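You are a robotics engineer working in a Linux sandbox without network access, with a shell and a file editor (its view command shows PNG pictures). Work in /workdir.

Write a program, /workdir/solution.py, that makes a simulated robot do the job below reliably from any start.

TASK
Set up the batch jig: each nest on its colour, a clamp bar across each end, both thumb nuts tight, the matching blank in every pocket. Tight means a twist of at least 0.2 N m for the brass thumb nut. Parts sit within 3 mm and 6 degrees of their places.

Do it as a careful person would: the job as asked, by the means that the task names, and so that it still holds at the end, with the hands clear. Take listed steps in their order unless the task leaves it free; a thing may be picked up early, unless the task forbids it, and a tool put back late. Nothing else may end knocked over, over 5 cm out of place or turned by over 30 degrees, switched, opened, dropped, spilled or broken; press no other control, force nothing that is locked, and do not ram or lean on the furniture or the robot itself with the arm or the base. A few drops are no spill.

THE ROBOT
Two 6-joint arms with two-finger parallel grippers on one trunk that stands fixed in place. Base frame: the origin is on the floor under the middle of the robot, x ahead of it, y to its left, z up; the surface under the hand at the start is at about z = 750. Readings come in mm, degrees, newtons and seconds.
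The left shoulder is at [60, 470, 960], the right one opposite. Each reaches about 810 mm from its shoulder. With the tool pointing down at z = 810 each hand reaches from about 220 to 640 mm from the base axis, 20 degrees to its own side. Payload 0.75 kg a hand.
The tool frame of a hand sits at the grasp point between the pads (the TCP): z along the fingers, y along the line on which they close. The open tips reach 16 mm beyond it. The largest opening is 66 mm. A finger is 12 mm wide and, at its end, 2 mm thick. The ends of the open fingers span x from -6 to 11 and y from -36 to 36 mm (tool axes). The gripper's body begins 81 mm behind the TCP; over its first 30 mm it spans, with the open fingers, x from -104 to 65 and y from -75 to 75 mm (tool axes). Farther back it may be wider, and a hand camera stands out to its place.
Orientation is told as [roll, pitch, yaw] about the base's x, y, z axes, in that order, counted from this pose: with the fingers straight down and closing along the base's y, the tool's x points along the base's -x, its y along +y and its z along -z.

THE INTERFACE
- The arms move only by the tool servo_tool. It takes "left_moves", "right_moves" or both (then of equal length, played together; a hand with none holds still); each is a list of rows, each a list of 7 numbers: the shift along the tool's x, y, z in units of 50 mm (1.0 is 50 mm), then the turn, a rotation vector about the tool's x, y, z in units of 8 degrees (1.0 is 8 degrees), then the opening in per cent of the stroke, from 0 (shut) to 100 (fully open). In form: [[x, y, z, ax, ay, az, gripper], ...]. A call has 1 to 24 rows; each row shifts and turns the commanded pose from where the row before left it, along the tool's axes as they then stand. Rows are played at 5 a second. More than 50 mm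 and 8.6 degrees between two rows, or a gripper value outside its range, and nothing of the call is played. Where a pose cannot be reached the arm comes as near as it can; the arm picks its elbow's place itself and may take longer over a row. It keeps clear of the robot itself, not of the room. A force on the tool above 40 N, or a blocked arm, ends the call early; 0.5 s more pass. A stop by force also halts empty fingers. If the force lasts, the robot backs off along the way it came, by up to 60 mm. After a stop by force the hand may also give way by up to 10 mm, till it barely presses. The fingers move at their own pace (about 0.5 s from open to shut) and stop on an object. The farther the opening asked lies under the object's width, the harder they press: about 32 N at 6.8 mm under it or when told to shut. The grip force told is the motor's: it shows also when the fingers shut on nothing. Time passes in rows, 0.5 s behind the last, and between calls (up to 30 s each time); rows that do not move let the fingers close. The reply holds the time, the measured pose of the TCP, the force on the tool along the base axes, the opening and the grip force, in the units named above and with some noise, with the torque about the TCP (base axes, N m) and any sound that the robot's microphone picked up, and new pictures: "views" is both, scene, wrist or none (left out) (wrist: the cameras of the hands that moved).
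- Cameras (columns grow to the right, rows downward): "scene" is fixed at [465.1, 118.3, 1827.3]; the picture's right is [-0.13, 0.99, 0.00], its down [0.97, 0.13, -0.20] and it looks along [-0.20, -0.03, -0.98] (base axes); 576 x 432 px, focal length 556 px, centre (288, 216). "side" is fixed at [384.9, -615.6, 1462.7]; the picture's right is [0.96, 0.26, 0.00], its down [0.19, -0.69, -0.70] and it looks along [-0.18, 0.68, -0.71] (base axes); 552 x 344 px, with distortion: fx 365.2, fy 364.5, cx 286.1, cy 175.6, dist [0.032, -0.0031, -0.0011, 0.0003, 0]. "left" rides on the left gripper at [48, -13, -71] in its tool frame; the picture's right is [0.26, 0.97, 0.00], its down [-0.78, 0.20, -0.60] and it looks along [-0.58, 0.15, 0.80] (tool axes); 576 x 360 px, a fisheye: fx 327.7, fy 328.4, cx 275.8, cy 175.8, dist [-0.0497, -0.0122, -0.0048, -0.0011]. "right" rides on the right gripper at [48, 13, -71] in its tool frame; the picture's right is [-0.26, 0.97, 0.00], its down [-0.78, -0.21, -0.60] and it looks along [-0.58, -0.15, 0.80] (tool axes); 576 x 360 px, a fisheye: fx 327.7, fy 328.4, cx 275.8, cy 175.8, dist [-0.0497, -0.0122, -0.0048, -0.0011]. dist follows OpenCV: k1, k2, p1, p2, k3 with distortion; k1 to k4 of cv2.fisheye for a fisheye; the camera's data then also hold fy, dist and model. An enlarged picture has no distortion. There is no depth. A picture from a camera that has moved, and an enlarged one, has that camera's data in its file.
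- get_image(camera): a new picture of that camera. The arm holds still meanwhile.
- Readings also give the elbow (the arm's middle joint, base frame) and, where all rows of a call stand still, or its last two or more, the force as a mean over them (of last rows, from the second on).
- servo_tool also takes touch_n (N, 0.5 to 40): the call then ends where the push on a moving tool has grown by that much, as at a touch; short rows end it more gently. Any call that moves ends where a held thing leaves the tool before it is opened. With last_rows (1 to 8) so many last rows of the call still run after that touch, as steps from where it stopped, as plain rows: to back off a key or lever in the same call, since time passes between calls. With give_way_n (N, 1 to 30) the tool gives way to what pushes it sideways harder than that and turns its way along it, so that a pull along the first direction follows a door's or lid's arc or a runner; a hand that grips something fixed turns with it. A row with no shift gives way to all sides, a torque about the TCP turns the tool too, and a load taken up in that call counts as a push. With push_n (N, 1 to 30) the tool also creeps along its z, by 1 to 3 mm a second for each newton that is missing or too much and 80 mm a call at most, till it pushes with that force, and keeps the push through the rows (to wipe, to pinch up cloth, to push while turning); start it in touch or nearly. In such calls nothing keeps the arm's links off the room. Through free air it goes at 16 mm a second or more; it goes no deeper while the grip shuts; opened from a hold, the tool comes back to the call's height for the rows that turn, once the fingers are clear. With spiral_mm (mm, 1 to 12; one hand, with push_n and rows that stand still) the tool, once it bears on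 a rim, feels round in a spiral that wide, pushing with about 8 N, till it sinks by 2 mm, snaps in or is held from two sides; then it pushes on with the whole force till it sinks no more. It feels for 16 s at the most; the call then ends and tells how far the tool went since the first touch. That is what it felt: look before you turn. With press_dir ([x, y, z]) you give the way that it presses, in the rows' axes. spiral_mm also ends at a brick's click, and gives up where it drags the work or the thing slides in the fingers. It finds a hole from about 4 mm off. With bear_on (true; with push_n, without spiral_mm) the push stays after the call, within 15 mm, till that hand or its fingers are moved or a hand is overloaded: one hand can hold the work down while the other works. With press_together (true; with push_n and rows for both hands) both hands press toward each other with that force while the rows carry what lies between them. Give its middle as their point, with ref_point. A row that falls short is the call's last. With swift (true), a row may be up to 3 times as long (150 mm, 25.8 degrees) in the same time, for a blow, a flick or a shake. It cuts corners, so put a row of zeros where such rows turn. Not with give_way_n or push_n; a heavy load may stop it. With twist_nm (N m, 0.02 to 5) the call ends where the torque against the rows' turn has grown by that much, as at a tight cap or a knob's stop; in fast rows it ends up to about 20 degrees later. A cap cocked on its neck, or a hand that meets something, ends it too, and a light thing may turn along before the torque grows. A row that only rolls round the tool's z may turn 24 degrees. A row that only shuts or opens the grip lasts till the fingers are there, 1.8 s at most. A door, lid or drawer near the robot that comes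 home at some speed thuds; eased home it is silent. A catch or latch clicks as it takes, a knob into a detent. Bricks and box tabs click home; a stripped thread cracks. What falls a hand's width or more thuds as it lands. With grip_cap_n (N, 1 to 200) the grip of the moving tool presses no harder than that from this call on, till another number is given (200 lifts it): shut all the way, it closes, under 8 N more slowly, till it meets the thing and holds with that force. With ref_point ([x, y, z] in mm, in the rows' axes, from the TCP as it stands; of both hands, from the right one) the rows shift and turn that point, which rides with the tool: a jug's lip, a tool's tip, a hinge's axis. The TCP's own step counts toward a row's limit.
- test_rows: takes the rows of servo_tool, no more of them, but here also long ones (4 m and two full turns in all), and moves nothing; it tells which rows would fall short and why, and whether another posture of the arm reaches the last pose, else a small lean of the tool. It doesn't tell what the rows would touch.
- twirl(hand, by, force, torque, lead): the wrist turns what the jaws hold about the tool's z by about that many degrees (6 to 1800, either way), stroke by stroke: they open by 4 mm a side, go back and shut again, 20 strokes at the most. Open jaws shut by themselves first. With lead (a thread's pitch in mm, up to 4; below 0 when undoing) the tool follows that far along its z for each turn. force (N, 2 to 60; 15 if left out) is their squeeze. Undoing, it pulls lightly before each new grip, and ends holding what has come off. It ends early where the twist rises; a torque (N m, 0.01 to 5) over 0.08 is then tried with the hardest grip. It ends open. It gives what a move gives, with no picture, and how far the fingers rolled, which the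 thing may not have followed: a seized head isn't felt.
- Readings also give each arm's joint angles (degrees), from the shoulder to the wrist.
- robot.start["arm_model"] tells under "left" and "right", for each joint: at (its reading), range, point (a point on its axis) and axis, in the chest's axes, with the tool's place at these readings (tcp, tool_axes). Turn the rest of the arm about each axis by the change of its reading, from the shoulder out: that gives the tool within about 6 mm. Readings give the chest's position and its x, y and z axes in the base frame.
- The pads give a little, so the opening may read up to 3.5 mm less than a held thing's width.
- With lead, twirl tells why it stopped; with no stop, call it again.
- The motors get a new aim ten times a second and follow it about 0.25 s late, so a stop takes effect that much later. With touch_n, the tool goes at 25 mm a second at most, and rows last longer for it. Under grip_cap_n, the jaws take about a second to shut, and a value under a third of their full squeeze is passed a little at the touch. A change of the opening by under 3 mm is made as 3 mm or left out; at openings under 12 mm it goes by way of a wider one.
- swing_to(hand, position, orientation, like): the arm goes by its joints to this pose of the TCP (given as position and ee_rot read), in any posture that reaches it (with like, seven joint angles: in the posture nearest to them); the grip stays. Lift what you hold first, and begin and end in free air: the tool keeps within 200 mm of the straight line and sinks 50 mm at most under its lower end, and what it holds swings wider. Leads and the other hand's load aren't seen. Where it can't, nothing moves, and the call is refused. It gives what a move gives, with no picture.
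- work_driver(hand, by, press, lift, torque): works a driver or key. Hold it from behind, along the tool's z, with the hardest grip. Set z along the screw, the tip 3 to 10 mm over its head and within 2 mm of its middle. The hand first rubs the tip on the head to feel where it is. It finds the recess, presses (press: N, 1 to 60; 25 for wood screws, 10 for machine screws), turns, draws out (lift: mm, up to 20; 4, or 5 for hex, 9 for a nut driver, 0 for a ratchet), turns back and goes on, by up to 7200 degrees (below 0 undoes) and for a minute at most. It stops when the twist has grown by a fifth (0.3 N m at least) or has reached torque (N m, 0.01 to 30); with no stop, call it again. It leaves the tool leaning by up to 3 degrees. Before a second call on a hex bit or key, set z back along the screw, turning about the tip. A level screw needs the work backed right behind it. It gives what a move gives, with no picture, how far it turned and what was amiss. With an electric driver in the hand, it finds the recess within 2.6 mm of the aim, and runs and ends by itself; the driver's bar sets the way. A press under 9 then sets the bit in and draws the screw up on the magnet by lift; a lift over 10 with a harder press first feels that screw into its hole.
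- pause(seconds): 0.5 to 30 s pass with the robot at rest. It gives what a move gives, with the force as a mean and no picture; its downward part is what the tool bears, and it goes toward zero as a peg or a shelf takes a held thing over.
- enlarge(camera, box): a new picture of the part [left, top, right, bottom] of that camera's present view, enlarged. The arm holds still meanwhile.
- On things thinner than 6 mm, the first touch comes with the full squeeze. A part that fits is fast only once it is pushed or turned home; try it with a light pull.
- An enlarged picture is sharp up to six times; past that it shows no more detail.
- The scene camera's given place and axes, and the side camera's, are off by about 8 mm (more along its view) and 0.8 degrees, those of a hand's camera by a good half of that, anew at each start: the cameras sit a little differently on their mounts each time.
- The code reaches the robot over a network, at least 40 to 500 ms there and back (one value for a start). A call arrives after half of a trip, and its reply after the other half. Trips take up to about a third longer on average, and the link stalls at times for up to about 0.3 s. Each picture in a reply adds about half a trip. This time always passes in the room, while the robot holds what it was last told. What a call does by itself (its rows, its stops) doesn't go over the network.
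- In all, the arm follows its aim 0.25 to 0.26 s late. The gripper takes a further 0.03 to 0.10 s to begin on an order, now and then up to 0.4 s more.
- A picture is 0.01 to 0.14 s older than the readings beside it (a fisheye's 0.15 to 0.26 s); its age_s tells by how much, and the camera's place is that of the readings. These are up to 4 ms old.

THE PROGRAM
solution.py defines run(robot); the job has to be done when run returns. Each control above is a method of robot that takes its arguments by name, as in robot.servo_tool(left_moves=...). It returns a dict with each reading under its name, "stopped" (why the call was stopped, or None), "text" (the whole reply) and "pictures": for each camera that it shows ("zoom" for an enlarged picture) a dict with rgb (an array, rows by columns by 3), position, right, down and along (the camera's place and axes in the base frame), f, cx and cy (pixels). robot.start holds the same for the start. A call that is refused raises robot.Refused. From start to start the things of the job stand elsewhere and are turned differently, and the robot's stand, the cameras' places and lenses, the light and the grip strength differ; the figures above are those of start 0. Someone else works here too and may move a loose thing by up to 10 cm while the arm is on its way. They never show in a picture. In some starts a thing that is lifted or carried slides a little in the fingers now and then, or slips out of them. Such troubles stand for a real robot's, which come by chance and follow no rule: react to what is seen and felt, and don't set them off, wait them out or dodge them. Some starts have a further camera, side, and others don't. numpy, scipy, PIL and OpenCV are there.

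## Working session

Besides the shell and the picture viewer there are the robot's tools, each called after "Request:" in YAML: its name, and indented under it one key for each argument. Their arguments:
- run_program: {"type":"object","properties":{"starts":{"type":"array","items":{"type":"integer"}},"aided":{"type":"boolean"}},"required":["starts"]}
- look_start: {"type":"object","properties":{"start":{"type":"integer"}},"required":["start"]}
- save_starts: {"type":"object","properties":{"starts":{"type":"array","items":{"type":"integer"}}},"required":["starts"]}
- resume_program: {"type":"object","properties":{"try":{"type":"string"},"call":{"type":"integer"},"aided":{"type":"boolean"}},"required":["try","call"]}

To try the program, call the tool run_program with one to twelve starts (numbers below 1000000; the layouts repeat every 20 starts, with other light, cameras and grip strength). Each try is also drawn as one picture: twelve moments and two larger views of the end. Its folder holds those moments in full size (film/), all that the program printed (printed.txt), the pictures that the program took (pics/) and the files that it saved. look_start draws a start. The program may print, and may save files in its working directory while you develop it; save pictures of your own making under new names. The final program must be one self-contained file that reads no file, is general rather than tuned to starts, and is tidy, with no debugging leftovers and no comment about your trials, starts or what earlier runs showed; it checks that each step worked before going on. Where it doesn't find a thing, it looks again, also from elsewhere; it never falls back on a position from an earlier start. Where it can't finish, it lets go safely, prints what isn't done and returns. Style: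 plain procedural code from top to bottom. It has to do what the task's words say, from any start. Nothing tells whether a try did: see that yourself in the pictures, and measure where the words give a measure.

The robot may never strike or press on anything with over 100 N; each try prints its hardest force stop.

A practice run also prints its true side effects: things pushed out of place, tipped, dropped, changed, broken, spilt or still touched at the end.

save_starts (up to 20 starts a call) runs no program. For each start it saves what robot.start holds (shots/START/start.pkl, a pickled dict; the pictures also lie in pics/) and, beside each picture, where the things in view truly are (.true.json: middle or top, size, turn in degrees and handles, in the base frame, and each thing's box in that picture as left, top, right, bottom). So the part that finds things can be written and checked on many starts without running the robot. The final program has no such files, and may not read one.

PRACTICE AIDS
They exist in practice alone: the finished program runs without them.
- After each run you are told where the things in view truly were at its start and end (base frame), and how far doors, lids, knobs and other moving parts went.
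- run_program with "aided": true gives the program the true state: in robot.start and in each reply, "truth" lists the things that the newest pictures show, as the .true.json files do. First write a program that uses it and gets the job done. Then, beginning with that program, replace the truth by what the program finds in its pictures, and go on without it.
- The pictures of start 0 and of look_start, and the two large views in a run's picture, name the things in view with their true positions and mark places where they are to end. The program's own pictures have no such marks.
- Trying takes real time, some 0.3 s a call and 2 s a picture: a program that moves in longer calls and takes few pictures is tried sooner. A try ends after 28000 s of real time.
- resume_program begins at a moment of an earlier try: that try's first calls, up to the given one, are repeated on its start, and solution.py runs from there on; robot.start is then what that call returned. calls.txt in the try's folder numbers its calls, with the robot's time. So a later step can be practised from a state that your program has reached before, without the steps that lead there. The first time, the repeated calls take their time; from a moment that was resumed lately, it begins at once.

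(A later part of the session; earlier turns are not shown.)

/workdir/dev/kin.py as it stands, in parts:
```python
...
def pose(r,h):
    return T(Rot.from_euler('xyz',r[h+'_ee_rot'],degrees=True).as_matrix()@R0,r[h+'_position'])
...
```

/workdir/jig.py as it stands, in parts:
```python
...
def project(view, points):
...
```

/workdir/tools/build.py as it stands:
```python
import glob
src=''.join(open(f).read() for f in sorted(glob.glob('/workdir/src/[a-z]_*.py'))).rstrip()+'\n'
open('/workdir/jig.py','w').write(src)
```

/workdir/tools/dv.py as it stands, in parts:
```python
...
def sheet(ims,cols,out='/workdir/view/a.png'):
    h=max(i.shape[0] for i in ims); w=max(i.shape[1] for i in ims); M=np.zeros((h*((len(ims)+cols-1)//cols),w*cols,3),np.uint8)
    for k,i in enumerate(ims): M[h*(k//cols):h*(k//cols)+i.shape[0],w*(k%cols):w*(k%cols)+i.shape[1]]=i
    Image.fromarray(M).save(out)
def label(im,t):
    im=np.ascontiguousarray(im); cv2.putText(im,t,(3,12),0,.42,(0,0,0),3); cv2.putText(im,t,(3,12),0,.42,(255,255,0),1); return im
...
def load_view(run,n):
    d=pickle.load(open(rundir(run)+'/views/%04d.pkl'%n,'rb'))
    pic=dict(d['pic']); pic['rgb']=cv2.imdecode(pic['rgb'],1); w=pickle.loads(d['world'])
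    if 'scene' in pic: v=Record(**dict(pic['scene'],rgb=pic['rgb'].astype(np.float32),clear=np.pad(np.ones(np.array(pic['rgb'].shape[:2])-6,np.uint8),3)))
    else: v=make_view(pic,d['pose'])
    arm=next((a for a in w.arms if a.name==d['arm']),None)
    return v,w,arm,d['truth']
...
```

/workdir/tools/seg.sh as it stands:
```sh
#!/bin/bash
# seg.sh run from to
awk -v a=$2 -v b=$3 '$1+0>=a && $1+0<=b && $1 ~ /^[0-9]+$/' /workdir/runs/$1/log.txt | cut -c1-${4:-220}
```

```bash
cd /workdir; for r in runs/035_start*; do echo == $r; grep "start_nut\|OFFSET\|FALSE\|NUT\|TROUBLE\|PRINT\|STOPPED\|SOUND" $r/log.txt | cut -c1-230; done
```

```text
== runs/035_start1
 127  173.6     OFFSET NUT
 132  178.9     NUT True true [440.0, 224.0] z791.0 yaw 34.0 tilt 0
 132  178.9   start_nut -> True 0.81 [-0.12  0.14  8.02] t0.3 | 0.80 [ 0.06 -0.11  7.81] t0.7 true [440.0, 224.0] z791.0 yaw 34.0 tilt 0 
 167  221.1     NUT True true [440.0, 224.0] z791.0 yaw 34.0 tilt 0
 167  221.1     FALSE ALARM
 168  223.3   start_nut -> False 0.82 [ 0.12 -0.64  7.93] t0.5 | 0.50 [-1.29 -2.01  8.17] t4.7 true [440.0, 224.0] z791.0 yaw 34.0 tilt 0 
 181  235.8     NUT True true [440.0, 224.0] z791.0 yaw 34.0 tilt 0
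 181  235.8   start_nut -> True 0.79 [ 0.06 -0.43  7.74] t0.2 | 0.26 [-4.72 -4.8   6.37] t18.1 true [440.0, 224.0] z791.0 yaw 34.0 tilt 0 
 349  461.1         STOPPED servo_tool stopped in row 3 (right hand): it sank and bears again, or is held from two sides; the commanded pose is now the measured one
 379  503.0 PRINT The jig is set up.
== runs/035_start16
 127  149.5     OFFSET NUT
 132  154.2     NUT True true [440.0, 274.0] z791.0 yaw 96.0 tilt 0
 132  154.2   start_nut -> True 0.78 [ 0.01 -0.39  7.37] t0.7 | 0.39 [5.2  4.35 7.47] t23.0 true [440.0, 274.0] z791.0 yaw 96.0 tilt 0 
 152  176.8         STOPPED servo_tool stopped in row 5 (right hand): the held thing left the tool; the commanded pose is now the measured one
 152  176.8       TROUBLE in glide : the right arm was stopped in row 5 (right hand): the held thing left the tool; the commanded pose is now the measured one
 152  176.8 PRINT Looking again: the right arm was stopped in row 5 (right hand): the held thing left the tool; the commanded pose is now the measured one
 180  207.6     TROUBLE in locate : the nut is not where it was
 180  207.6 PRINT Looking again: the nut is not where it was
 212  251.0   TROUBLE in pick : something is in the way of the fingers at the nut
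 212  251.0 PRINT Looking again: something is in the way of the fingers at the nut
 275  329.6         STOPPED servo_tool stopped in row 7 (right hand): the held thing left the tool; the commanded pose is now the measured one
 275  329.6       TROUBLE in glide : the right arm was stopped in row 7 (right hand): the held thing left the tool; the commanded pose is now the measured one
 275  329.6 PRINT Looking again: the right arm was stopped in row 7 (right hand): the held thing left the tool; the commanded pose is now the measured one
 320  395.5       STOPPED swing_to stopped (right hand): the held thing left the tool; the commanded pose is now the measured one
 320  395.5       TROUBLE in swing : the right arm was stopped (right hand): the held thing left the tool; the commanded pose is now the measured one
 320  395.5 PRINT Looking again: the right arm was stopped (right hand): the held thing left the tool; the commanded pose is now the measured one
 386  487.3     TROUBLE in locate : the nut is not where it was
 386  487.3 PRINT Looking again: the nut is not where it was
 391  494.1 PRINT Not done: nut, seal, seal, seal
== runs/035_start19
 130  170.0     OFFSET NUT
 135  175.0     NUT True true [375.0, -148.0] z750.0 yaw -62.0 tilt 0
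 135  175.0   start_nut -> True 0.83 [0.22 0.1  7.59] t0.6 | 0.83 [0.2  0.1  7.61] t0.6 true [375.0, -148.0] z750.0 yaw -62.0 tilt 0 
 171  214.8     NUT True true [490.0, 74.0] z791.0 yaw 32.0 tilt 0
 171  214.8     FALSE ALARM
 172  216.9   start_nut -> False 0.80 [ 0.6  -0.22  7.61] t1.0 | 0.28 [-7.17 -3.47  5.15] t22.4 true [490.0, 74.0] z791.0 yaw 32.0 tilt 0 
 176  220.0     TROUBLE in measure_hold : the nut does not show in the fingers
 176  220.0 PRINT Looking again: the nut does not show in the fingers
 238  295.0     NUT True true [489.0, 74.0] z791.0 yaw -27.0 tilt 0
 238  295.0   start_nut -> True 0.86 [ 0.42 -0.29  7.21] t0.7 | 0.86 [ 0.3  -0.22  7.34] t0.5 true [489.0, 74.0] z791.0 yaw -27.0 tilt 0 
 416  507.6 PRINT The jig is set up.
== runs/035_start5
 135  196.7     OFFSET NUT
 140  202.7     NUT True true [540.0, -44.0] z791.0 yaw 107.0 tilt 0
 140  202.7   start_nut -> True 0.71 [ 0.13 -0.44  7.55] t0.6 | 0.71 [ 0.08 -0.37  7.5 ] t0.5 true [540.0, -44.0] z791.0 yaw 107.0 tilt 0 
 198  279.7     NUT True true [540.0, -44.0] z791.0 yaw 107.0 tilt 0
 198  279.7     FALSE ALARM
 199  282.3   start_nut -> False 0.86 [0.13 0.27 7.54] t0.2 | 0.86 [0.11 0.29 7.55] t0.2 true [540.0, -44.0] z791.0 yaw 107.0 tilt 0 
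 216  300.4     NUT True true [540.0, -44.0] z791.0 yaw 107.0 tilt 0
 216  300.4   start_nut -> True 0.85 [-0.02  0.14  7.67] t0.3 | 0.85 [-0.02  0.17  7.66] t0.2 true [540.0, -44.0] z791.0 yaw 107.0 tilt 0 
 263  373.2         STOPPED servo_tool stopped in row 3 (right hand): it sank and bears again, or is held from two sides; the commanded pose is now the measured one
 340  479.5         STOPPED servo_tool stopped in row 3 (left hand): it sank and bears again, or is held from two sides; the commanded pose is now the measured one
 463  645.5 PRINT The jig is set up.
== runs/035_start6
 145  203.8     OFFSET NUT
 150  209.2     NUT True true [356.0, -192.0] z750.0 yaw -21.0 tilt 0
 150  209.2   start_nut -> True 0.82 [ 0.35 -0.27  7.03] t0.3 | 0.82 [ 0.42 -0.19  7.06] t0.2 true [356.0, -192.0] z750.0 yaw -21.0 tilt 0 
 184  251.5     NUT True true [385.0, 113.0] z791.0 yaw -175.0 tilt 0
 184  251.5     FALSE ALARM
 185  253.9   start_nut -> False 0.82 [-0.23 -0.22  7.71] t0.6 | 0.81 [-0.21 -0.17  7.67] t0.6 true [385.0, 113.0] z791.0 yaw -175.0 tilt 0 
 206  275.7     NUT True true [385.0, 114.0] z791.0 yaw -175.0 tilt 0
 206  275.7   start_nut -> True 0.80 [-0.36 -0.04  7.71] t0.4 | 0.80 [-0.38 -0.01  7.71] t0.4 true [385.0, 114.0] z791.0 yaw -175.0 tilt 0 
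 224  299.4         STOPPED servo_tool stopped in row 1 (left hand): the held thing left the tool; the commanded pose is now the measured one
 224  299.4       TROUBLE in glide : the left arm was stopped in row 1 (left hand): the held thing left the tool; the commanded pose is now the measured one
 224  299.4 PRINT Looking again: the left arm was stopped in row 1 (left hand): the held thing left the tool; the commanded pose is now the measured one
 317  427.8         STOPPED servo_tool stopped in row 3 (right hand): it sank and bears again, or is held from two sides; the commanded pose is now the measured one
 384  522.0         STOPPED servo_tool stopped in row 3 (right hand): it sank and bears again, or is held from two sides; the commanded pose is now the measured one
 414  565.2 PRINT The jig is set up.
== runs/035_start9
 127  149.5     OFFSET NUT
 133  156.1     NUT False true [490.0, 59.0] z791.0 yaw -86.0 tilt 11
 133  156.1   start_nut -> False 0.22 [ 0.92 -2.78  9.68] t1.8 | 0.74 [-0.68  6.76 10.14] t22.1 true [490.0, 59.0] z791.0 yaw -86.0 tilt 11 
 148  168.5     NUT True true [490.0, 56.0] z791.0 yaw -143.0 tilt 0
 148  168.5     FALSE ALARM
 149  170.4   start_nut -> False 0.78 [ 0.17 -0.42  8.7 ] t1.2 | 0.32 [-5.82 -6.62  7.98] t23.7 true [490.0, 56.0] z791.0 yaw -143.0 tilt 0 
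 153  173.2     TROUBLE in measure_hold : the nut does not show in the fingers
 153  173.2 PRINT Looking again: the nut does not show in the fingers
 205  230.7     NUT True true [490.0, 56.0] z791.0 yaw -37.0 tilt 0
 205  230.7   start_nut -> True 0.84 [-0.03  0.12  6.93] t0.5 | 0.83 [0.   0.16 6.88] t0.6 true [490.0, 56.0] z791.0 yaw -37.0 tilt 0 
 261  291.7     NUT True true [490.0, 56.0] z791.0 yaw -37.0 tilt 0
 261  291.7   start_nut -> True 0.81 [-0.06  0.34  6.75] t0.3 | 0.81 [-0.06  0.33  6.76] t0.3 true [490.0, 56.0] z791.0 yaw -37.0 tilt 0 
 402  444.2     TROUBLE in locate : the seal is not where it was
 402  444.2 PRINT Looking again: the seal is not where it was
 459  508.7     STOPPED swing_to stopped (left hand): the held thing left the tool; the commanded pose is now the measured one
 459  508.7     TROUBLE in swing : the left arm was stopped (left hand): the held thing left the tool; the commanded pose is now the measured one
 459  508.7 PRINT Looking again: the left arm was stopped (left hand): the held thing left the tool; the commanded pose is now the measured one
 528  590.8 PRINT The jig is set up.
```

```bash
cd /workdir; for r in runs/035_start*; do echo == $r; grep "MODE\|BEFORE\|AFTER\|push_in\|seat_sighting -> seal\|hover_over\|press_seal ->" $r/log.txt | cut -c1-190; done
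```

```text
== runs/035_start1
 221  296.7       BEFORE true [395.0, 186.0] z766.0 yaw -40.0 tilt 0 [396.14 178.69 792.42]
 221  296.7       MODE 0
 222  297.6   push_in -> True z 2.2 
 227  303.4   seat_sighting -> seal score 0.86 share 0.87 lie [ 0.33 -0.13  3.94  0.04 -0.03 -0.89] IN true [395.0, 186.0] z766.0 yaw -40.0 tilt 0 
 229  306.6   hover_over -> ('left', 0, 0) q [ 39.  32.  97.   1.  53. -67.] 
 231  307.8   seat_sighting -> seal score 0.90 share 0.91 lie [ 0.35 -0.06  2.99 -0.59  0.55 -0.31] IN true [395.0, 186.0] z766.0 yaw -40.0 tilt 0 
 236  313.5     BEFORE true [395.0, 186.0] z766.0 yaw -39.0 tilt 0 [392.88 179.18 796.38]
 237  317.5     AFTER true [396.0, 186.0] z764.0 yaw -39.0 tilt 0 [393.75 178.92 792.85]
 242  321.9   seat_sighting -> seal score 0.90 share 0.91 lie [ 0.03 -0.02  1.01 -0.66  0.57 -0.33] IN true [396.0, 186.0] z764.0 yaw -39.0 tilt 0 
 242  321.9 press_seal -> done (15 calls 0.5s)
 288  378.2       BEFORE true [395.0, 139.0] z769.0 yaw 118.0 tilt 1 [394.89 132.62 794.46]
 288  378.2       MODE 1
 290  383.2       AFTER true [394.0, 141.0] z764.0 yaw 118.0 tilt 3 [393.81 134.4  790.41]
 291  384.3   push_in -> True z 0.3 
 296  389.7   seat_sighting -> seal score 0.88 share 0.89 lie [-0.71 -0.52  2.51  0.45 -0.72 -0.67] IN true [394.0, 141.0] z764.0 yaw 118.0 tilt 1 
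 298  392.2   hover_over -> ('left', 0, 0) q [ 43.  38.  87.   1.  58. -18.] 
 300  393.4   seat_sighting -> seal score 0.91 share 0.92 lie [-0.84 -0.62  2.8   0.3  -0.33 -0.23] IN true [394.0, 141.0] z764.0 yaw 118.0 tilt 1 
 303  397.1     BEFORE true [395.0, 141.0] z764.0 yaw 118.0 tilt 1 [394.56 132.9  794.13]
 304  401.1     AFTER true [396.0, 139.0] z764.0 yaw 119.0 tilt 0 [395.92 131.15 792.41]
 309  406.3   seat_sighting -> seal score 0.90 share 0.91 lie [ 0.21 -0.24  1.54  0.09 -0.09 -0.08] IN true [396.0, 139.0] z764.0 yaw 119.0 tilt 0 
 309  406.3 press_seal -> done (13 calls 0.4s)
 350  462.1       BEFORE true [395.0, 92.0] z766.0 yaw 108.0 tilt 1 [392.2   83.98 795.63]
 350  462.1       MODE 2
 352  467.1       AFTER true [396.0, 94.0] z764.0 yaw 107.0 tilt 1 [392.99  85.98 793.37]
 353  468.0   push_in -> True z -0.1 
 358  473.3   seat_sighting -> seal score 0.88 share 0.89 lie [ 0.66 -0.79  1.89 -0.97 -0.52 -0.51] IN true [396.0, 93.0] z764.0 yaw 108.0 tilt 1 
 363  482.2   hover_over -> ('left', 0, 0) q [ 47.  44.  74.   2.  65. -14.] 
 365  483.4   seat_sighting -> seal score 0.90 share 0.91 lie [-0.03 -0.01  0.7  -0.77 -1.78 -0.42] IN true [396.0, 93.0] z764.0 yaw 108.0 tilt 1 
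 368  487.2     BEFORE true [395.0, 93.0] z764.0 yaw 108.0 tilt 1 [395.51  84.88 792.53]
 369  491.2     AFTER true [395.0, 92.0] z764.0 yaw 118.0 tilt 0 [396.25  82.7  790.76]
 374  495.6   seat_sighting -> seal score 0.86 share 0.87 lie [-0.39 -0.36  1.96 -0.23 -0.12  1.24] IN true [395.0, 92.0] z764.0 yaw 118.0 tilt 0 
 374  495.6 press_seal -> done (16 calls 0.5s)
== runs/035_start16
 298  352.9     seat_sighting -> seal score 0.20 share 0.49 lie [-0.31 -0.91 10.64  1.6   0.79 -0.3 ] OUT true [323.0, 139.0] z750.0 yaw 24.0 tilt 0 
 298  352.9     seat_sighting -> seal score 0.19 share 0.47 lie [-0.18 -0.67 10.64  0.19 -1.5   0.86] OUT true [323.0, 139.0] z750.0 yaw 24.0 tilt 0 
 343  419.0     seat_sighting -> seal score 0.17 share 0.41 lie [-0.74  0.44  0.03 -2.19 -1.36  0.05] IN true [323.0, 139.0] z750.0 yaw 24.0 tilt 0 
 343  419.0     seat_sighting -> seal score 0.17 share 0.41 lie [-0.69  0.04 -0.27 -3.68 -0.59  0.1 ] IN true [323.0, 139.0] z750.0 yaw 24.0 tilt 0 
== runs/035_start19
 280  343.1       BEFORE true [445.0, -10.0] z770.0 yaw 87.0 tilt 0 [436.98  -3.91 799.35]
 280  343.1       MODE 0
 281  344.1   push_in -> True z 3.6 
 286  348.6   seat_sighting -> seal score 0.83 share 0.84 lie [ 0.11 -0.47  4.59 -0.35  0.1   0.91] IN true [445.0, -9.0] z767.0 yaw 87.0 tilt 0 
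 288  351.2   hover_over -> ('right', 8, 0) q [50. 57. 48. -1. 67. 23.] 
 290  352.4   seat_sighting -> seal score 0.87 share 0.88 lie [-0.14  0.38  2.81  0.24  0.17  0.03] IN true [445.0, -9.0] z767.0 yaw 87.0 tilt 0 
 295  357.9     BEFORE true [445.0, -9.0] z766.0 yaw 88.0 tilt 1 [437.52  -3.81 796.54]
 296  361.8     AFTER true [445.0, -9.0] z764.0 yaw 93.0 tilt 0 [440.73  -2.8  791.38]
 301  366.9   seat_sighting -> seal score 0.83 share 0.84 lie [ 0.21 -0.73  1.97 -0.91 -0.28  0.14] IN true [445.0, -9.0] z764.0 yaw 93.0 tilt 0 
 301  366.9 press_seal -> done (15 calls 0.4s)
 329  398.8       BEFORE true [445.0, 36.0] z770.0 yaw -95.0 tilt 0 [437.4   40.87 799.09]
 329  398.8       MODE 1
 331  403.7       AFTER true [445.0, 36.0] z764.0 yaw -90.0 tilt 0 [437.95  40.81 792.03]
 332  404.7   push_in -> True z -1.7 
 337  409.3   seat_sighting -> seal score 0.88 share 0.89 lie [-0.34 -0.25  1.79 -0.74 -0.7   0.79] IN true [445.0, 37.0] z764.0 yaw -90.0 tilt 0 
 339  413.3   hover_over -> ('left', 0, 0) q [49. 58. 48. -2. 73. 98.] 
 341  414.6   seat_sighting -> seal score 0.77 share 0.77 lie [ 0.57 -0.14  1.5  -0.73 -0.9   0.68] IN true [445.0, 37.0] z764.0 yaw -90.0 tilt 0 
 348  422.0     BEFORE true [444.0, 37.0] z764.0 yaw -90.0 tilt 0 [439.    43.88 795.29]
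 349  425.9     AFTER true [445.0, 36.0] z764.0 yaw -91.0 tilt 0 [440.2   43.23 791.17]
 354  430.2   seat_sighting -> seal score 0.79 share 0.80 lie [-0.17 -0.03  0.23 -0.64  0.69  1.15] IN true [444.0, 37.0] z764.0 yaw -91.0 tilt 0 
 354  430.2 press_seal -> done (17 calls 0.5s)
 388  469.0       BEFORE true [445.0, -57.0] z770.0 yaw -38.0 tilt 0 [436.36 -48.26 798.26]
 388  469.0       MODE 2
 390  473.9       AFTER true [444.0, -56.0] z764.0 yaw -46.0 tilt 1 [435.48 -47.74 790.77]
 391  474.9   push_in -> True z -1.6 
 396  479.2   seat_sighting -> seal score 0.81 share 0.82 lie [-0.25 -0.39  1.44 -0.7  -0.55  0.86] IN true [444.0, -56.0] z764.0 yaw -45.0 tilt 1 
 398  483.9   hover_over -> ('right', 0, 0) q [46. 54. 53.  2. 73. 92.] 
 400  485.1   seat_sighting -> seal score 0.88 share 0.89 lie [-0.91 -0.44  1.57 -0.45 -0.61  0.06] IN true [444.0, -56.0] z764.0 yaw -45.0 tilt 1 
 405  490.5     BEFORE true [444.0, -57.0] z764.0 yaw -45.0 tilt 0 [438.72 -54.93 793.91]
 406  494.5     AFTER true [445.0, -56.0] z764.0 yaw -47.0 tilt 0 [439.77 -54.24 790.31]
 411  500.2   seat_sighting -> seal score 0.87 share 0.88 lie [-0.66 -0.23  1.6  -0.71 -0.84  0.47] IN true [445.0, -57.0] z764.0 yaw -47.0 tilt 0 
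 411  500.2 press_seal -> done (15 calls 0.4s)
== runs/035_start5
 264  374.4       BEFORE true [494.0, -8.0] z766.0 yaw 173.0 tilt 2 [496.23   0.16 797.02]
 264  374.4       MODE 0
 265  375.5   push_in -> True z 0.7 
 270  380.4   seat_sighting -> seal score 0.78 share 0.79 lie [ 0.61 -0.35  2.65  0.87  0.78 -0.15] IN true [494.0, -7.0] z765.0 yaw 173.0 tilt 2 
 275  390.7   hover_over -> ('left', 16, 0) q [48. 62. 40. -2. 61.  5.] 
 277  392.0   seat_sighting -> seal score 0.85 share 0.86 lie [-0.09  0.04  0.85 -0.62  1.67 -0.64] IN true [494.0, -7.0] z765.0 yaw 173.0 tilt 2 
 284  400.9     BEFORE true [494.0, -8.0] z765.0 yaw 173.0 tilt 2 [496.54  -0.79 796.59]
 285  405.0     AFTER true [495.0, -8.0] z764.0 yaw 179.0 tilt 0 [500.79  -4.09 792.73]
 290  411.1   seat_sighting -> seal score 0.88 share 0.90 lie [-0.46 -0.46  1.38 -0.15 -0.43  0.07] IN true [495.0, -8.0] z764.0 yaw 179.0 tilt 0 
 290  411.1 press_seal -> done (20 calls 0.5s)
 341  480.6       BEFORE true [496.0, 39.0] z768.0 yaw -102.0 tilt 1 [499.03  45.61 797.12]
 341  480.6       MODE 1
 343  485.9       AFTER true [495.0, 39.0] z764.0 yaw -105.0 tilt 0 [498.41  45.91 791.7 ]
 344  487.1   push_in -> True z -1.6 
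 349  492.0   seat_sighting -> seal score 0.83 share 0.84 lie [-0.13 -0.4   1.83 -0.41 -0.09  0.28] IN true [495.0, 40.0] z764.0 yaw -105.0 tilt 0 
 351  495.4   hover_over -> ('left', 8, 0) q [45. 60. 43. -1. 68.  1.] 
 353  496.8   seat_sighting -> seal score 0.87 share 0.88 lie [ 0.11 -0.24  1.68  0.14  0.11 -0.05] IN true [495.0, 40.0] z764.0 yaw -105.0 tilt 0 
 360  505.5     BEFORE true [495.0, 40.0] z764.0 yaw -105.0 tilt 0 [498.65  46.68 793.65]
 361  509.6     AFTER true [496.0, 39.0] z764.0 yaw -113.0 tilt 0 [501.5   42.51 792.07]
 366  515.8   seat_sighting -> seal score 0.84 share 0.85 lie [ 0.24 -0.38  2.14 -0.16  0.1   0.39] IN true [496.0, 39.0] z764.0 yaw -113.0 tilt 0 
 366  515.8 press_seal -> done (17 calls 0.4s)
 435  605.5       BEFORE true [496.0, 87.0] z770.0 yaw -69.0 tilt 1 [498.99  90.66 797.75]
 435  605.5       MODE 2
 437  610.8       AFTER true [496.0, 86.0] z764.0 yaw -67.0 tilt 1 [499.3   87.31 791.07]
 438  611.9   push_in -> True z -1.5 
 443  616.8   seat_sighting -> seal score 0.88 share 0.89 lie [ 0.36 -0.09  1.64 -0.59  0.09 -0.18] IN true [496.0, 86.0] z764.0 yaw -66.0 tilt 0 
 445  619.7   hover_over -> ('left', 0, 0) q [ 42.  59.  44.  -1.  76. -47.] 
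 447  621.1   seat_sighting -> seal score 0.89 share 0.90 lie [ 0.18 -0.23  1.56 -0.87  0.44 -0.26] IN true [496.0, 86.0] z764.0 yaw -66.0 tilt 0 
 452  627.7     BEFORE true [496.0, 86.0] z764.0 yaw -67.0 tilt 0 [498.68  92.79 792.23]
 453  631.7     AFTER true [496.0, 86.0] z764.0 yaw -66.0 tilt 0 [498.69  91.81 791.  ]
 458  636.7   seat_sighting -> seal score 0.90 share 0.91 lie [ 0.75  0.12  0.36 -0.14 -0.25  0.27] IN true [496.0, 86.0] z764.0 yaw -66.0 tilt 0 
 458  636.7 press_seal -> done (15 calls 0.5s)
== runs/035_start6
 260  345.2       BEFORE true [517.0, 72.0] z768.0 yaw -52.0 tilt 1 [505.26  65.56 794.87]
 260  345.2       MODE 0
 261  346.2   push_in -> True z 3.8 
 266  350.8   seat_sighting -> seal score 0.83 share 0.84 lie [ 0.58 -0.13  4.49 -0.99 -1.05  0.14] IN true [517.0, 72.0] z768.0 yaw -52.0 tilt 1 
 268  354.0   hover_over -> ('left', 8, 0) q [40. 58. 47.  3. 67.  0.] 
 270  355.2   seat_sighting -> seal score 0.81 share 0.82 lie [-0.73  0.71  7.32 -0.83 -0.78 -0.08] IN true [517.0, 72.0] z768.0 yaw -52.0 tilt 1 
 273  359.1     BEFORE true [517.0, 72.0] z768.0 yaw -52.0 tilt 1 [508.43  63.84 800.61]
 274  363.1     AFTER true [518.0, 72.0] z764.0 yaw -45.0 tilt 0 [511.95  61.54 793.69]
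 279  367.8   seat_sighting -> seal score 0.80 share 0.81 lie [ 0.38 -0.35 -0.61  0.56  2.46 -0.04] IN true [518.0, 72.0] z764.0 yaw -45.0 tilt 0 
 279  367.8 press_seal -> done (13 calls 0.4s)
 318  428.9       BEFORE true [424.0, 70.0] z766.0 yaw -97.0 tilt 2 [406.84  57.55 793.35]
 318  428.9       MODE 1
 320  433.9       AFTER true [424.0, 70.0] z764.0 yaw -106.0 tilt 3 [414.63  63.1  790.27]
 321  435.0   push_in -> True z -0.7 
 326  439.6   seat_sighting -> seal score 0.86 share 0.87 lie [ 0.13 -0.22  0.87 -2.53  2.14  1.55] IN true [424.0, 70.0] z764.0 yaw -106.0 tilt 4 
 331  449.1   hover_over -> ('left', 0, 0) q [47. 48. 65.  3. 65. 22.] 
 333  450.4   seat_sighting -> seal score 0.85 share 0.86 lie [-0.16  0.06  2.83 -2.78  1.86 -0.44] IN true [424.0, 70.0] z764.0 yaw -106.0 tilt 4 
 338  456.3     BEFORE true [424.0, 69.0] z764.0 yaw -106.0 tilt 4 [416.89  60.42 795.54]
 339  460.3     AFTER true [424.0, 69.0] z764.0 yaw -98.0 tilt 0 [418.77  58.58 791.86]
 344  464.9   seat_sighting -> seal score 0.82 share 0.83 lie [-0.43  0.15  2.3  -0.03  0.05  1.16] IN true [424.0, 69.0] z764.0 yaw -97.0 tilt 0 
 344  464.9 press_seal -> done (18 calls 0.5s)
 385  523.1       BEFORE true [471.0, 71.0] z767.0 yaw -136.0 tilt 0 [458.25  60.4  797.35]
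 385  523.1       MODE 2
 387  528.1       AFTER true [471.0, 72.0] z764.0 yaw -138.0 tilt 1 [462.15  65.14 793.1 ]
 388  529.2   push_in -> True z -1.8 
 393  533.8   seat_sighting -> seal score 0.83 share 0.84 lie [ 0.61 -0.01  0.43 -1.17 -0.71  0.13] IN true [471.0, 71.0] z764.0 yaw -136.0 tilt 1 
 398  543.3   hover_over -> ('left', 0, 0) q [43. 57. 48.  3. 74.  4.] 
 400  544.5   seat_sighting -> seal score 0.83 share 0.84 lie [-0.2   0.95  3.11 -0.99  0.04 -0.24] IN true [471.0, 71.0] z764.0 yaw -136.0 tilt 1 
 403  548.4     BEFORE true [470.0, 71.0] z764.0 yaw -136.0 tilt 1 [463.26  61.4  794.77]
 404  552.5     AFTER true [471.0, 70.0] z764.0 yaw -134.0 tilt 0 [466.19  58.67 791.83]
 409  557.1   seat_sighting -> seal score 0.84 share 0.85 lie [-0.98 -0.06  2.43 -1.46  1.88 -0.41] IN true [471.0, 70.0] z764.0 yaw -134.0 tilt 0 
 409  557.1 press_seal -> done (16 calls 0.4s)
== runs/035_start9
 293  321.1       BEFORE true [445.0, 92.0] z769.0 yaw -1.0 tilt 0 [439.65  99.03 797.59]
 293  321.1       MODE 0
 294  321.9   push_in -> True z 3.0 
 299  325.8   seat_sighting -> seal score 0.87 share 0.88 lie [ 0.21  0.15  4.44  0.41 -0.32  0.37] IN true [446.0, 92.0] z767.0 yaw -1.0 tilt 0 
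 301  328.4   hover_over -> ('left', 0, 0) q [ 44.  50.  63.   1.  68. -20.] 
 303  329.6   seat_sighting -> seal score 0.88 share 0.89 lie [-0.26 -0.14  5.34 -0.37 -0.21  0.09] IN true [446.0, 92.0] z767.0 yaw -1.0 tilt 0 
 308  334.4     BEFORE true [445.0, 92.0] z767.0 yaw -1.0 tilt 0 [438.85  98.44 797.37]
 309  338.2     AFTER true [445.0, 92.0] z764.0 yaw 6.0 tilt 0 [440.12  96.43 791.06]
 314  341.9   seat_sighting -> seal score 0.89 share 0.90 lie [ 0.18  0.24  0.8   1.1  -0.6   0.5 ] IN true [445.0, 92.0] z764.0 yaw 6.0 tilt 0 
 314  341.9 press_seal -> done (15 calls 0.4s)
 372  407.9       BEFORE true [446.0, 186.0] z768.0 yaw -119.0 tilt 1 [439.   198.47 796.71]
 372  407.9       MODE 1
 374  412.5       AFTER true [446.0, 186.0] z764.0 yaw -105.0 tilt 0 [438.2  195.08 789.92]
 375  413.3   push_in -> True z -2.0 
 380  417.2   seat_sighting -> seal score 0.90 share 0.91 lie [-0.82  0.62 -0.29  1.38  0.42 -0.78] IN true [445.0, 186.0] z764.0 yaw -105.0 tilt 0 
 382  420.1   hover_over -> ('left', 0, 0) q [35. 38. 86.  1. 57. 77.] 
 384  421.2   seat_sighting -> seal score 0.87 share 0.88 lie [ 0.32 -0.03  0.79 -0.63  0.14  0.03] IN true [445.0, 186.0] z764.0 yaw -105.0 tilt 0 
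 389  426.1     BEFORE true [445.0, 186.0] z764.0 yaw -105.0 tilt 0 [439.41 197.6  793.95]
 390  429.9     AFTER true [446.0, 186.0] z764.0 yaw -113.0 tilt 0 [441.3  198.56 790.17]
 395  433.7   seat_sighting -> seal score 0.82 share 0.83 lie [ 0.24 -0.21  1.45 -1.35  0.56  1.4 ] IN true [445.0, 187.0] z764.0 yaw -113.0 tilt 0 
 395  433.7 press_seal -> done (15 calls 0.4s)
 502  558.2       BEFORE true [446.0, 140.0] z770.0 yaw -159.0 tilt 1 [438.62 152.25 797.82]
 502  558.2       MODE 2
 504  562.9       AFTER true [445.0, 141.0] z764.0 yaw -153.0 tilt 0 [437.67 153.09 790.31]
 505  563.8   push_in -> True z -2.3 
 510  567.7   seat_sighting -> seal score 0.89 share 0.90 lie [-0.99  0.46 -0.18  1.32  0.58 -0.64] IN true [445.0, 141.0] z764.0 yaw -153.0 tilt 0 
 512  572.3   hover_over -> ('left', 0, 0) q [ 40.  43.  76.   1.  62. -54.] 
 514  573.4   seat_sighting -> seal score 0.92 share 0.93 lie [-0.18 -0.14  0.52 -0.44 -0.84  0.09] IN true [445.0, 141.0] z764.0 yaw -153.0 tilt 0 
 517  576.5     BEFORE true [445.0, 141.0] z764.0 yaw -153.0 tilt 0 [437.17 146.55 793.05]
 518  580.4     AFTER true [446.0, 140.0] z764.0 yaw -157.0 tilt 0 [437.93 143.81 790.08]
 523  584.1   seat_sighting -> seal score 0.91 share 0.93 lie [ 0.14  0.33  0.36 -0.32 -0.73  0.66] IN true [445.0, 140.0] z764.0 yaw -157.0 tilt 0 
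 523  584.1 press_seal -> done (13 calls 0.4s)
```

```bash
cd /workdir; tools/seg.sh 035_start16 137 395 230
```

```text
 137  158.3   find_jig -> reach 0 share 0.85 n 998 moved [-0.22  0.13 -0.32  0.28  0.13 -0.06] 
 137  158.3   seat_sighting -> nut score 0.80 share 0.84 lie [ 0.39 -0.56  6.71 -0.45  0.4  -0.34] IN true [440.0, 274.0] z791.0 yaw 96.0 tilt 0 
 137  158.3 insert -> done (19 calls 1.0s)
 137  158.3 plan  
 137  158.3 plan -> nut SEAT [84.  0.] cost 1.91 | ('right', 29, 0) q [56. 61. 41.  3. 48. -4.] 
 137  158.3 pick nut [ 360.  -328.6  750. ] h149.8 t0.0 ('right', 29, 0) q [  14.   33.  106.   22.   63. -148.]
 144  168.1   locate -> True [ 356.1 -325.4  750.9] h149.8 t0.2 true [440.0, 274.0] z791.0 yaw 96.0 tilt 0 
 147  171.1   approach -> miss [ 0.73 -0.69 -0.41 -0.15  0.07  0.11] 
 148  171.9   lower -> short 0.26 drift [-0.61  0.12] F [0.5, -0.6, 1.0] 
 151  174.7 pick -> True gap 24.4 (14 calls 0.1s)
 151  174.7 insert  
 152  176.8         STOPPED servo_tool stopped in row 5 (right hand): the held thing left the tool; the commanded pose is now the measured one
 152  176.8       TROUBLE in glide : the right arm was stopped in row 5 (right hand): the held thing left the tool; the commanded pose is now the measured one
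 152  176.8 PRINT Looking again: the right arm was stopped in row 5 (right hand): the held thing left the tool; the commanded pose is now the measured one
 158  183.0 survey  
 175  200.1   look_closer -> [312.44 129.19 750.  ] ['seal 0.80 [312. 129.]'] 
 175  200.1 survey -> jig [428.8 181.5 750. ] h-89.3 t0.0 true [440.0, 190.0] z750.0 yaw -90.0 tilt 0
 175  200.1 plan  
 175  200.1 plan -> nut SEAT [84.  0.] cost 2.37 | ('right', 29, 0) q [56. 61. 40.  2. 48. -4.] 
 175  200.1 pick nut [ 409.1 -299.4  750. ] h136.4 t0.0 ('right', 29, 0) q [  14.   38.   97.   27.   63. -136.]
 180  207.6     TROUBLE in locate : the nut is not where it was
 180  207.6 PRINT Looking again: the nut is not where it was
 186  214.2 survey  
 201  229.3   look_closer -> [312.27 129.49 750.  ] ['seal 0.82 [312. 129.]', 'nut 0.58 [311. 133.]', 'nut 0.58 [311. 133.]', 'nut 0.53 [313. 129.]'] (4 calls 3.3s)
 206  239.6   look_closer -> [ 409.06 -299.41  750.  ] ['nut 0.65 [ 400. -300.]', 'nut 0.70 [ 400. -300.]', 'nut 0.69 [ 400. -299.]', 'nut 0.64 [ 404. -299.]', 'nut 0.72 [ 403. -300.]', 'nut 0.54 [ 405. -299.]'] (5 calls 3.3s)
 206  239.6 survey -> jig [428.8 181.5 750. ] h-89.3 t0.0 true [440.0, 190.0] z750.0 yaw -90.0 tilt 0
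 206  239.6 plan  
 206  239.6 plan -> nut STAGE [286.8  55.5 763. ] h45.0 t90.0 cost 10.02 | ('right', 135, 0) q [ 73.  46.  90. -84.  18. 105.] (0 calls 2.2s)
 206  239.6 pick nut [ 402.8 -299.6  773.2] h-72.8 t178.0 ('right', 135, 0) q [ 46.  44.  96. -40.  70. -36.]
 210  248.8   locate -> True [ 404.  -301.1  767.9] h-72.8 t179.7 true [440.0, 274.0] z791.0 yaw 96.0 tilt 0 
 211  250.1   approach -> miss [-0.76  0.72  0.63 -0.45  0.1   0.09] 
 212  251.0   lower -> short 6.02 drift [0.46 0.11] F [-6.7, -2.6, 13.7] 
 212  251.0   TROUBLE in pick : something is in the way of the fingers at the nut
 212  251.0 PRINT Looking again: something is in the way of the fingers at the nut
 220  259.0 survey  
 235  273.9   look_closer -> [312.26 129.09 750.  ] ['nut 0.52 [315. 130.]', 'seal 0.79 [312. 129.]', 'nut 0.52 [311. 131.]', 'nut 0.52 [311. 131.]', 'nut 0.55 [313. 129.]'] (4 calls 3.2s)
 240  283.8   look_closer -> [ 404.03 -301.12  750.  ] ['nut 0.54 [ 400. -300.]', 'nut 0.55 [ 402. -298.]', 'nut 0.58 [ 397. -302.]', 'nut 0.70 [ 403. -300.]', 'nut 0.71 [ 403. -300.]', 'nut 0.62 [ 406. -299.]', 'nut 0.70 [ 403. -
 240  283.8 survey -> jig [428.8 181.5 750. ] h-89.3 t0.0 true [440.0, 190.0] z750.0 yaw -90.0 tilt 0
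 240  283.8 plan  
 240  283.8 plan -> hexagon STAGE [ 405.4 -185.9  750. ] h60.0 t0.0 cost 0.11 | ('right', 0, 0) q [ 40.  37.  92.  -1.  50. -18.] (0 calls 2.9s)
 240  283.8 pick hexagon [284.  -11.9 750. ] h136.1 t0.0 ('right', 0, 0) q [ 64.  47.  72.  -1.  60. -70.]
 244  293.3   locate -> True [284.2 -10.9 749. ] h136.6 t0.3 true [294.0, -1.0] z750.0 yaw 136.0 tilt 0 
 248  297.0   approach -> miss [ 0.12  0.24  0.45 -0.08  0.07  0.  ] 
 249  297.9   lower -> short -0.26 drift [-0.09 -0.46] F [0.2, 0.3, 1.1] 
 252  300.9 pick -> True gap 24.4 (12 calls 0.1s)
 252  300.9 put_down  
 255  305.6     glide -> 11 rows, off [ 0.   1.  -0.  -0.1 -0.4 -0.2] gap 24.4 
 257  307.3   approach -> miss [ 1.34  0.45  1.36  0.03  0.55 -0.17] 
 258  308.1   lower -> short -0.66 drift [0.7  0.46] F [0.3, -0.4, 0.7] 
 259  309.0   lower -> short -0.75 drift [-0.2   0.28] F [0.8, 0.5, -0.3] 
 260  309.8   lower -> short 1.75 drift [ 0.1 -0. ] F [-0.3, -0.6, 8.4] 
 263  313.4 put_down -> done (11 calls 0.1s)
 263  313.4 plan  
 263  313.4 plan -> seal STAGE [ 429.4 -269.9  750. ] h45.0 t0.0 cost 0.04 | ('right', 0, 0) q [ 30.  33. 100.  -1.  46. -14.] (0 calls 3.5s)
 263  313.4 pick seal [380.  -19.4 750. ] h45.2 t0.0 ('right', 0, 0) q [55. 57. 52. -1. 70. 11.]
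 267  320.4   locate -> True [379.8 -19.6 750.4] h45.2 t0.4 true [389.0, -10.0] z750.0 yaw -2.0 tilt 0 
 268  321.6   approach -> miss [-0.68  1.06  0.31 -0.21 -0.04  0.17] 
 269  322.4   lower -> short 0.20 drift [-0.11 -0.35] F [-0.1, 1.2, 1.6] 
 272  325.4 pick -> True gap 26.3 (9 calls 0.1s)
 272  325.4 put_down  
 275  329.6         STOPPED servo_tool stopped in row 7 (right hand): the held thing left the tool; the commanded pose is now the measured one
 275  329.6       TROUBLE in glide : the right arm was stopped in row 7 (right hand): the held thing left the tool; the commanded pose is now the measured one
 275  329.6 PRINT Looking again: the right arm was stopped in row 7 (right hand): the held thing left the tool; the commanded pose is now the measured one
 281  335.9 survey  
 298  352.9     seat_sighting -> seal score 0.20 share 0.49 lie [-0.31 -0.91 10.64  1.6   0.79 -0.3 ] OUT true [323.0, 139.0] z750.0 yaw 24.0 tilt 0 
 298  352.9     seat_sighting -> seal score 0.19 share 0.47 lie [-0.18 -0.67 10.64  0.19 -1.5   0.86] OUT true [323.0, 139.0] z750.0 yaw 24.0 tilt 0 
 298  352.9   look_closer -> [312.04 129.2  750.  ] ['nut 0.52 [315. 130.]', 'seal 0.79 [312. 129.]', 'nut 0.55 [313. 131.]', 'seal 0.79 [312. 129.]', 'seal 0.80 [311. 129.]', 'seal 0.51 [300. 124.]', 'seal 0.51 [322. 132.]', 'sea
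 303  365.7   look_closer -> [ 409.66 -170.08  750.  ] ['nut 0.50 [ 368. -116.]', 'seal 0.53 [ 364. -127.]', 'seal 0.63 [ 377. -116.]', 'seal 0.63 [ 353. -112.]'] (5 calls 5.4s)
 307  374.4   look_closer -> [ 403.14 -299.75  750.  ] ['nut 0.60 [ 400. -300.]', 'nut 0.65 [ 400. -299.]', 'nut 0.66 [ 399. -300.]', 'nut 0.71 [ 403. -300.]', 'nut 0.71 [ 403. -300.]', 'nut 0.71 [ 403. -300.]', 'nut 0.71 [ 403. -
 307  374.4 survey -> jig [428.8 181.5 750. ] h-89.3 t0.0 true [440.0, 190.0] z750.0 yaw -90.0 tilt 0
 307  374.4 plan  
 307  374.4 plan -> cube STAGE [ 453.4 -197.9  750. ] h0.0 t0.0 cost 0.39 | ('right', 8, 0) q [37. 38. 90. -7. 45. 44.] (0 calls 5.6s)
 307  374.4 pick cube [302.6 -64.7 750. ] h-45.3 t0.0 ('right', 8, 0) q [ 62.  42.  83. -10.  57. 114.]
 311  387.4   locate -> True [303.  -64.3 750.8] h-45.7 t0.5 true [312.0, -54.0] z750.0 yaw 134.0 tilt 0 
 315  391.1   approach -> miss [-0.42  0.24 -0.61  0.18 -0.1   0.19] 
 316  392.0   lower -> short 0.19 drift [-0.27 -0.37] F [0.8, 0.4, 1.1] 
 319  394.8 pick -> True gap 24.1 (12 calls 0.1s)
 319  394.8 put_down  
 320  395.5       STOPPED swing_to stopped (right hand): the held thing left the tool; the commanded pose is now the measured one
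 320  395.5       TROUBLE in swing : the right arm was stopped (right hand): the held thing left the tool; the commanded pose is now the measured one
 320  395.5 PRINT Looking again: the right arm was stopped (right hand): the held thing left the tool; the commanded pose is now the measured one
 326  401.8 survey  
 343  419.0     seat_sighting -> seal score 0.17 share 0.41 lie [-0.74  0.44  0.03 -2.19 -1.36  0.05] IN true [323.0, 139.0] z750.0 yaw 24.0 tilt 0 
 343  419.0     seat_sighting -> seal score 0.17 share 0.41 lie [-0.69  0.04 -0.27 -3.68 -0.59  0.1 ] IN true [323.0, 139.0] z750.0 yaw 24.0 tilt 0 
 343  419.0   look_closer -> [311.07 128.93 750.  ] ['nut 0.55 [315. 131.]', 'seal 0.79 [312. 129.]', 'nut 0.57 [311. 135.]', 'nut 0.54 [314. 131.]', 'nut 0.57 [311. 135.]', 'seal 0.80 [312. 129.]', 'seal 0.80 [311. 128.]'] (4 cal
 348  431.7   look_closer -> [ 403.3 -299.7  750. ] ['nut 0.60 [ 404. -302.]', 'nut 0.88 [ 402. -297.]', 'nut 0.56 [ 406. -304.]'] (5 calls 4.3s)
 352  441.0   look_closer -> [ 352.96 -112.08  750.  ] ['seal 0.76 [362. -85.]', 'seal 0.52 [ 360. -113.]', 'seal 0.51 [ 360. -113.]', 'seal 0.53 [ 349. -110.]', 'seal 0.53 [ 373. -114.]', 'seal 0.53 [ 349. -110.]'] (4 calls 2.3s)
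 356  446.6   look_closer -> [333.13 -23.92 750.  ] ['seal 0.79 [363. -85.]', 'seal 0.71 [ 380. -117.]', 'seal 0.71 [ 357. -113.]', 'seal 0.64 [ 345. -103.]', 'seal 0.61 [ 370. -108.]'] (4 calls 1.9s)
 356  446.6 survey -> jig [428.8 181.5 750. ] h-89.3 t0.0 true [440.0, 190.0] z750.0 yaw -90.0 tilt 0
 356  446.6 plan  
 356  446.6 plan -> nut STAGE [333.4  -5.9 750. ] h75.0 t0.0 cost 0.35 | ('right', -8, 0) q [ 60.  60.  45.  -3.  81. -12.] (0 calls 1.5s)
 356  446.6 pick nut [ 401.9 -296.7  749.6] h119.6 t17.9 ('right', -8, 0) q [  22.   28.  112.   15.   40. -107.]
 360  455.0   locate -> True [ 400.4 -290.6  742.2] h119.4 t12.4 true [440.0, 274.0] z791.0 yaw 96.0 tilt 0 
 362  457.2   approach -> miss [ 0.54 -0.07 -0.8   0.14 -0.05 -0.02] 
 363  458.1   lower -> short 0.66 drift [-1.01  0.34] F [0.3, -0.1, 0.4] 
 366  460.9 pick -> True gap 25.2 (10 calls 0.2s)
 366  460.9 put_down  
 369  465.9     glide -> 13 rows, off [ 0.1 -0.6  1.1  0.  -0.5  0. ] gap 25.2 
 373  469.8   approach -> miss [-0.4   0.1   0.27  0.22 -0.2  -0.34] 
 374  470.6   lower -> short -0.30 drift [-0.91 -0.02] F [0.2, 0.8, -0.4] 
 375  471.5   lower -> short -0.70 drift [-0.4  -0.12] F [0.2, -0.4, 1.0] 
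 376  472.3   lower -> short -1.87 drift [-0.31 -0.8 ] F [-1.6, -2.2, 0.4] 
 379  475.2 put_down -> done (13 calls 0.1s)
 379  475.2 plan  
 379  475.2 plan -> nut SEAT [84.  0.] cost 0.17 | ('left', 0, 0) q [  45.   45.   68.   -4.   68. -106.] (0 calls 2.9s)
 379  475.2 pick nut [331.6  -6.6 750. ] h-149.7 t0.0 ('left', 0, 0) q [ 60.  53.  61.  -4.  67. -91.]
 386  487.3     TROUBLE in locate : the nut is not where it was
 386  487.3 PRINT Looking again: the nut is not where it was
 391  494.1 PRINT Not done: nut, seal, seal, seal
 391  494.1 END done 12/16 real 651s cpu 117s
```

View /workdir/runs/035_start16/film.png

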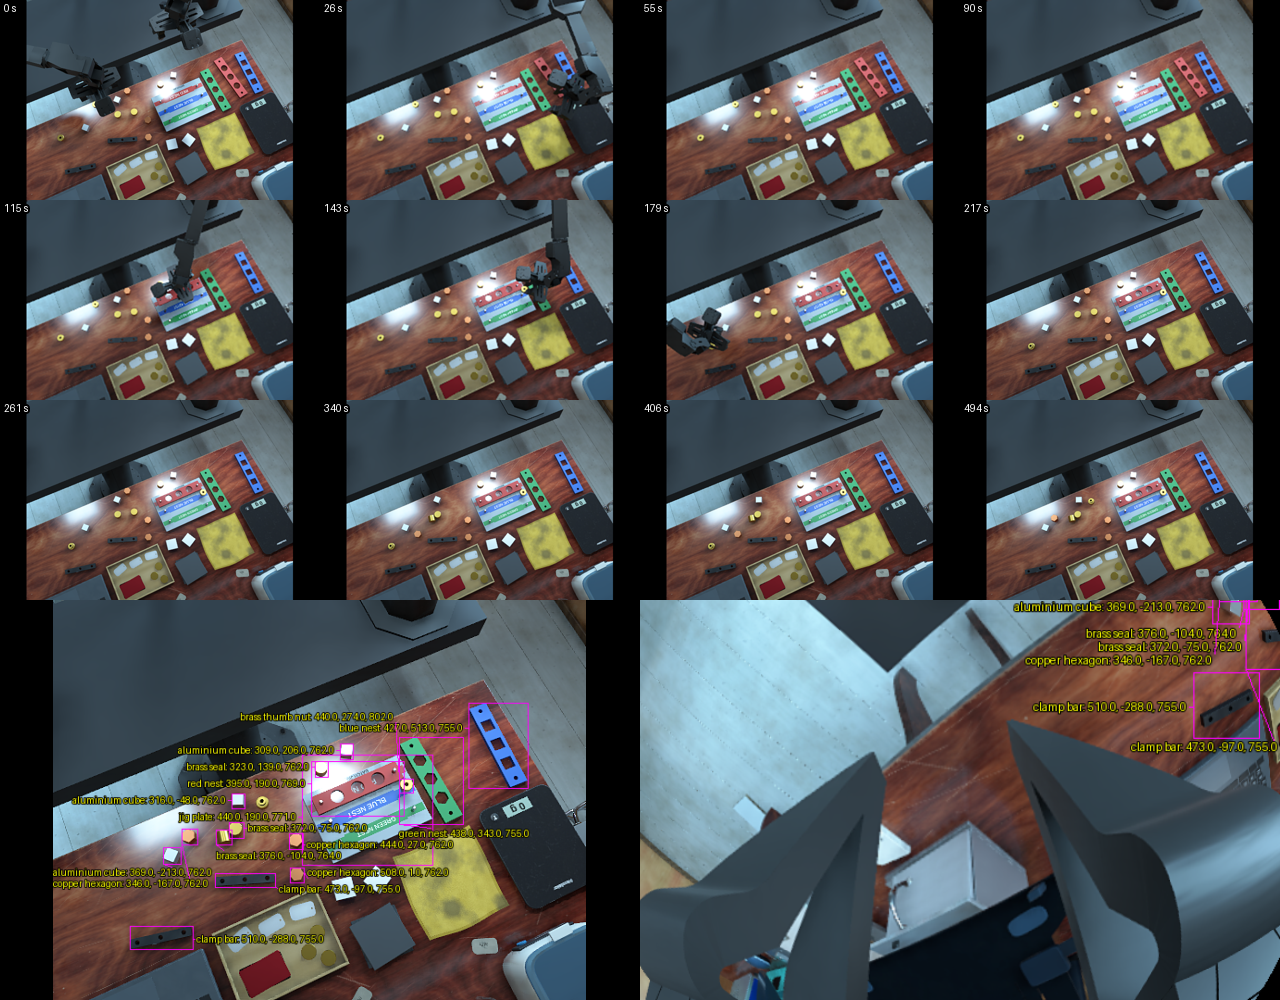

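```bash
cd /workdir; cat > tools/an66.py <<'E'
from dv import *
run='035_start16'; ims=[]
for n,c in [(180,(404,-299)),(206,(404,-299)),(210,(404,-299)),(240,(404,-299)),(307,(404,-299)),(348,(404,-299)),(360,(404,-299)),(386,(332,-7)),(303,(365,-112)),(352,(365,-112)),(356,(365,-112))]:
    v,w,arm,truth=load_view(run,n)
    u=project(v,np.array([[*c,763.]]))[0]; r=65
    a=np.pad(np.clip(v.rgb,0,255).astype(np.uint8),((r,r),(r,r),(0,0)))[int(u[1]):int(u[1])+2*r,int(u[0]):int(u[0])+2*r]
    ims.append(label(cv2.resize(a,None,fx=2.4,fy=2.4,interpolation=cv2.INTER_CUBIC),'%d eye %s'%(n,(v.pose[:3,3]-[*c,763]).round())))
sheet(ims,4)
E
python tools/an66.py
```

```text
(no output)
```

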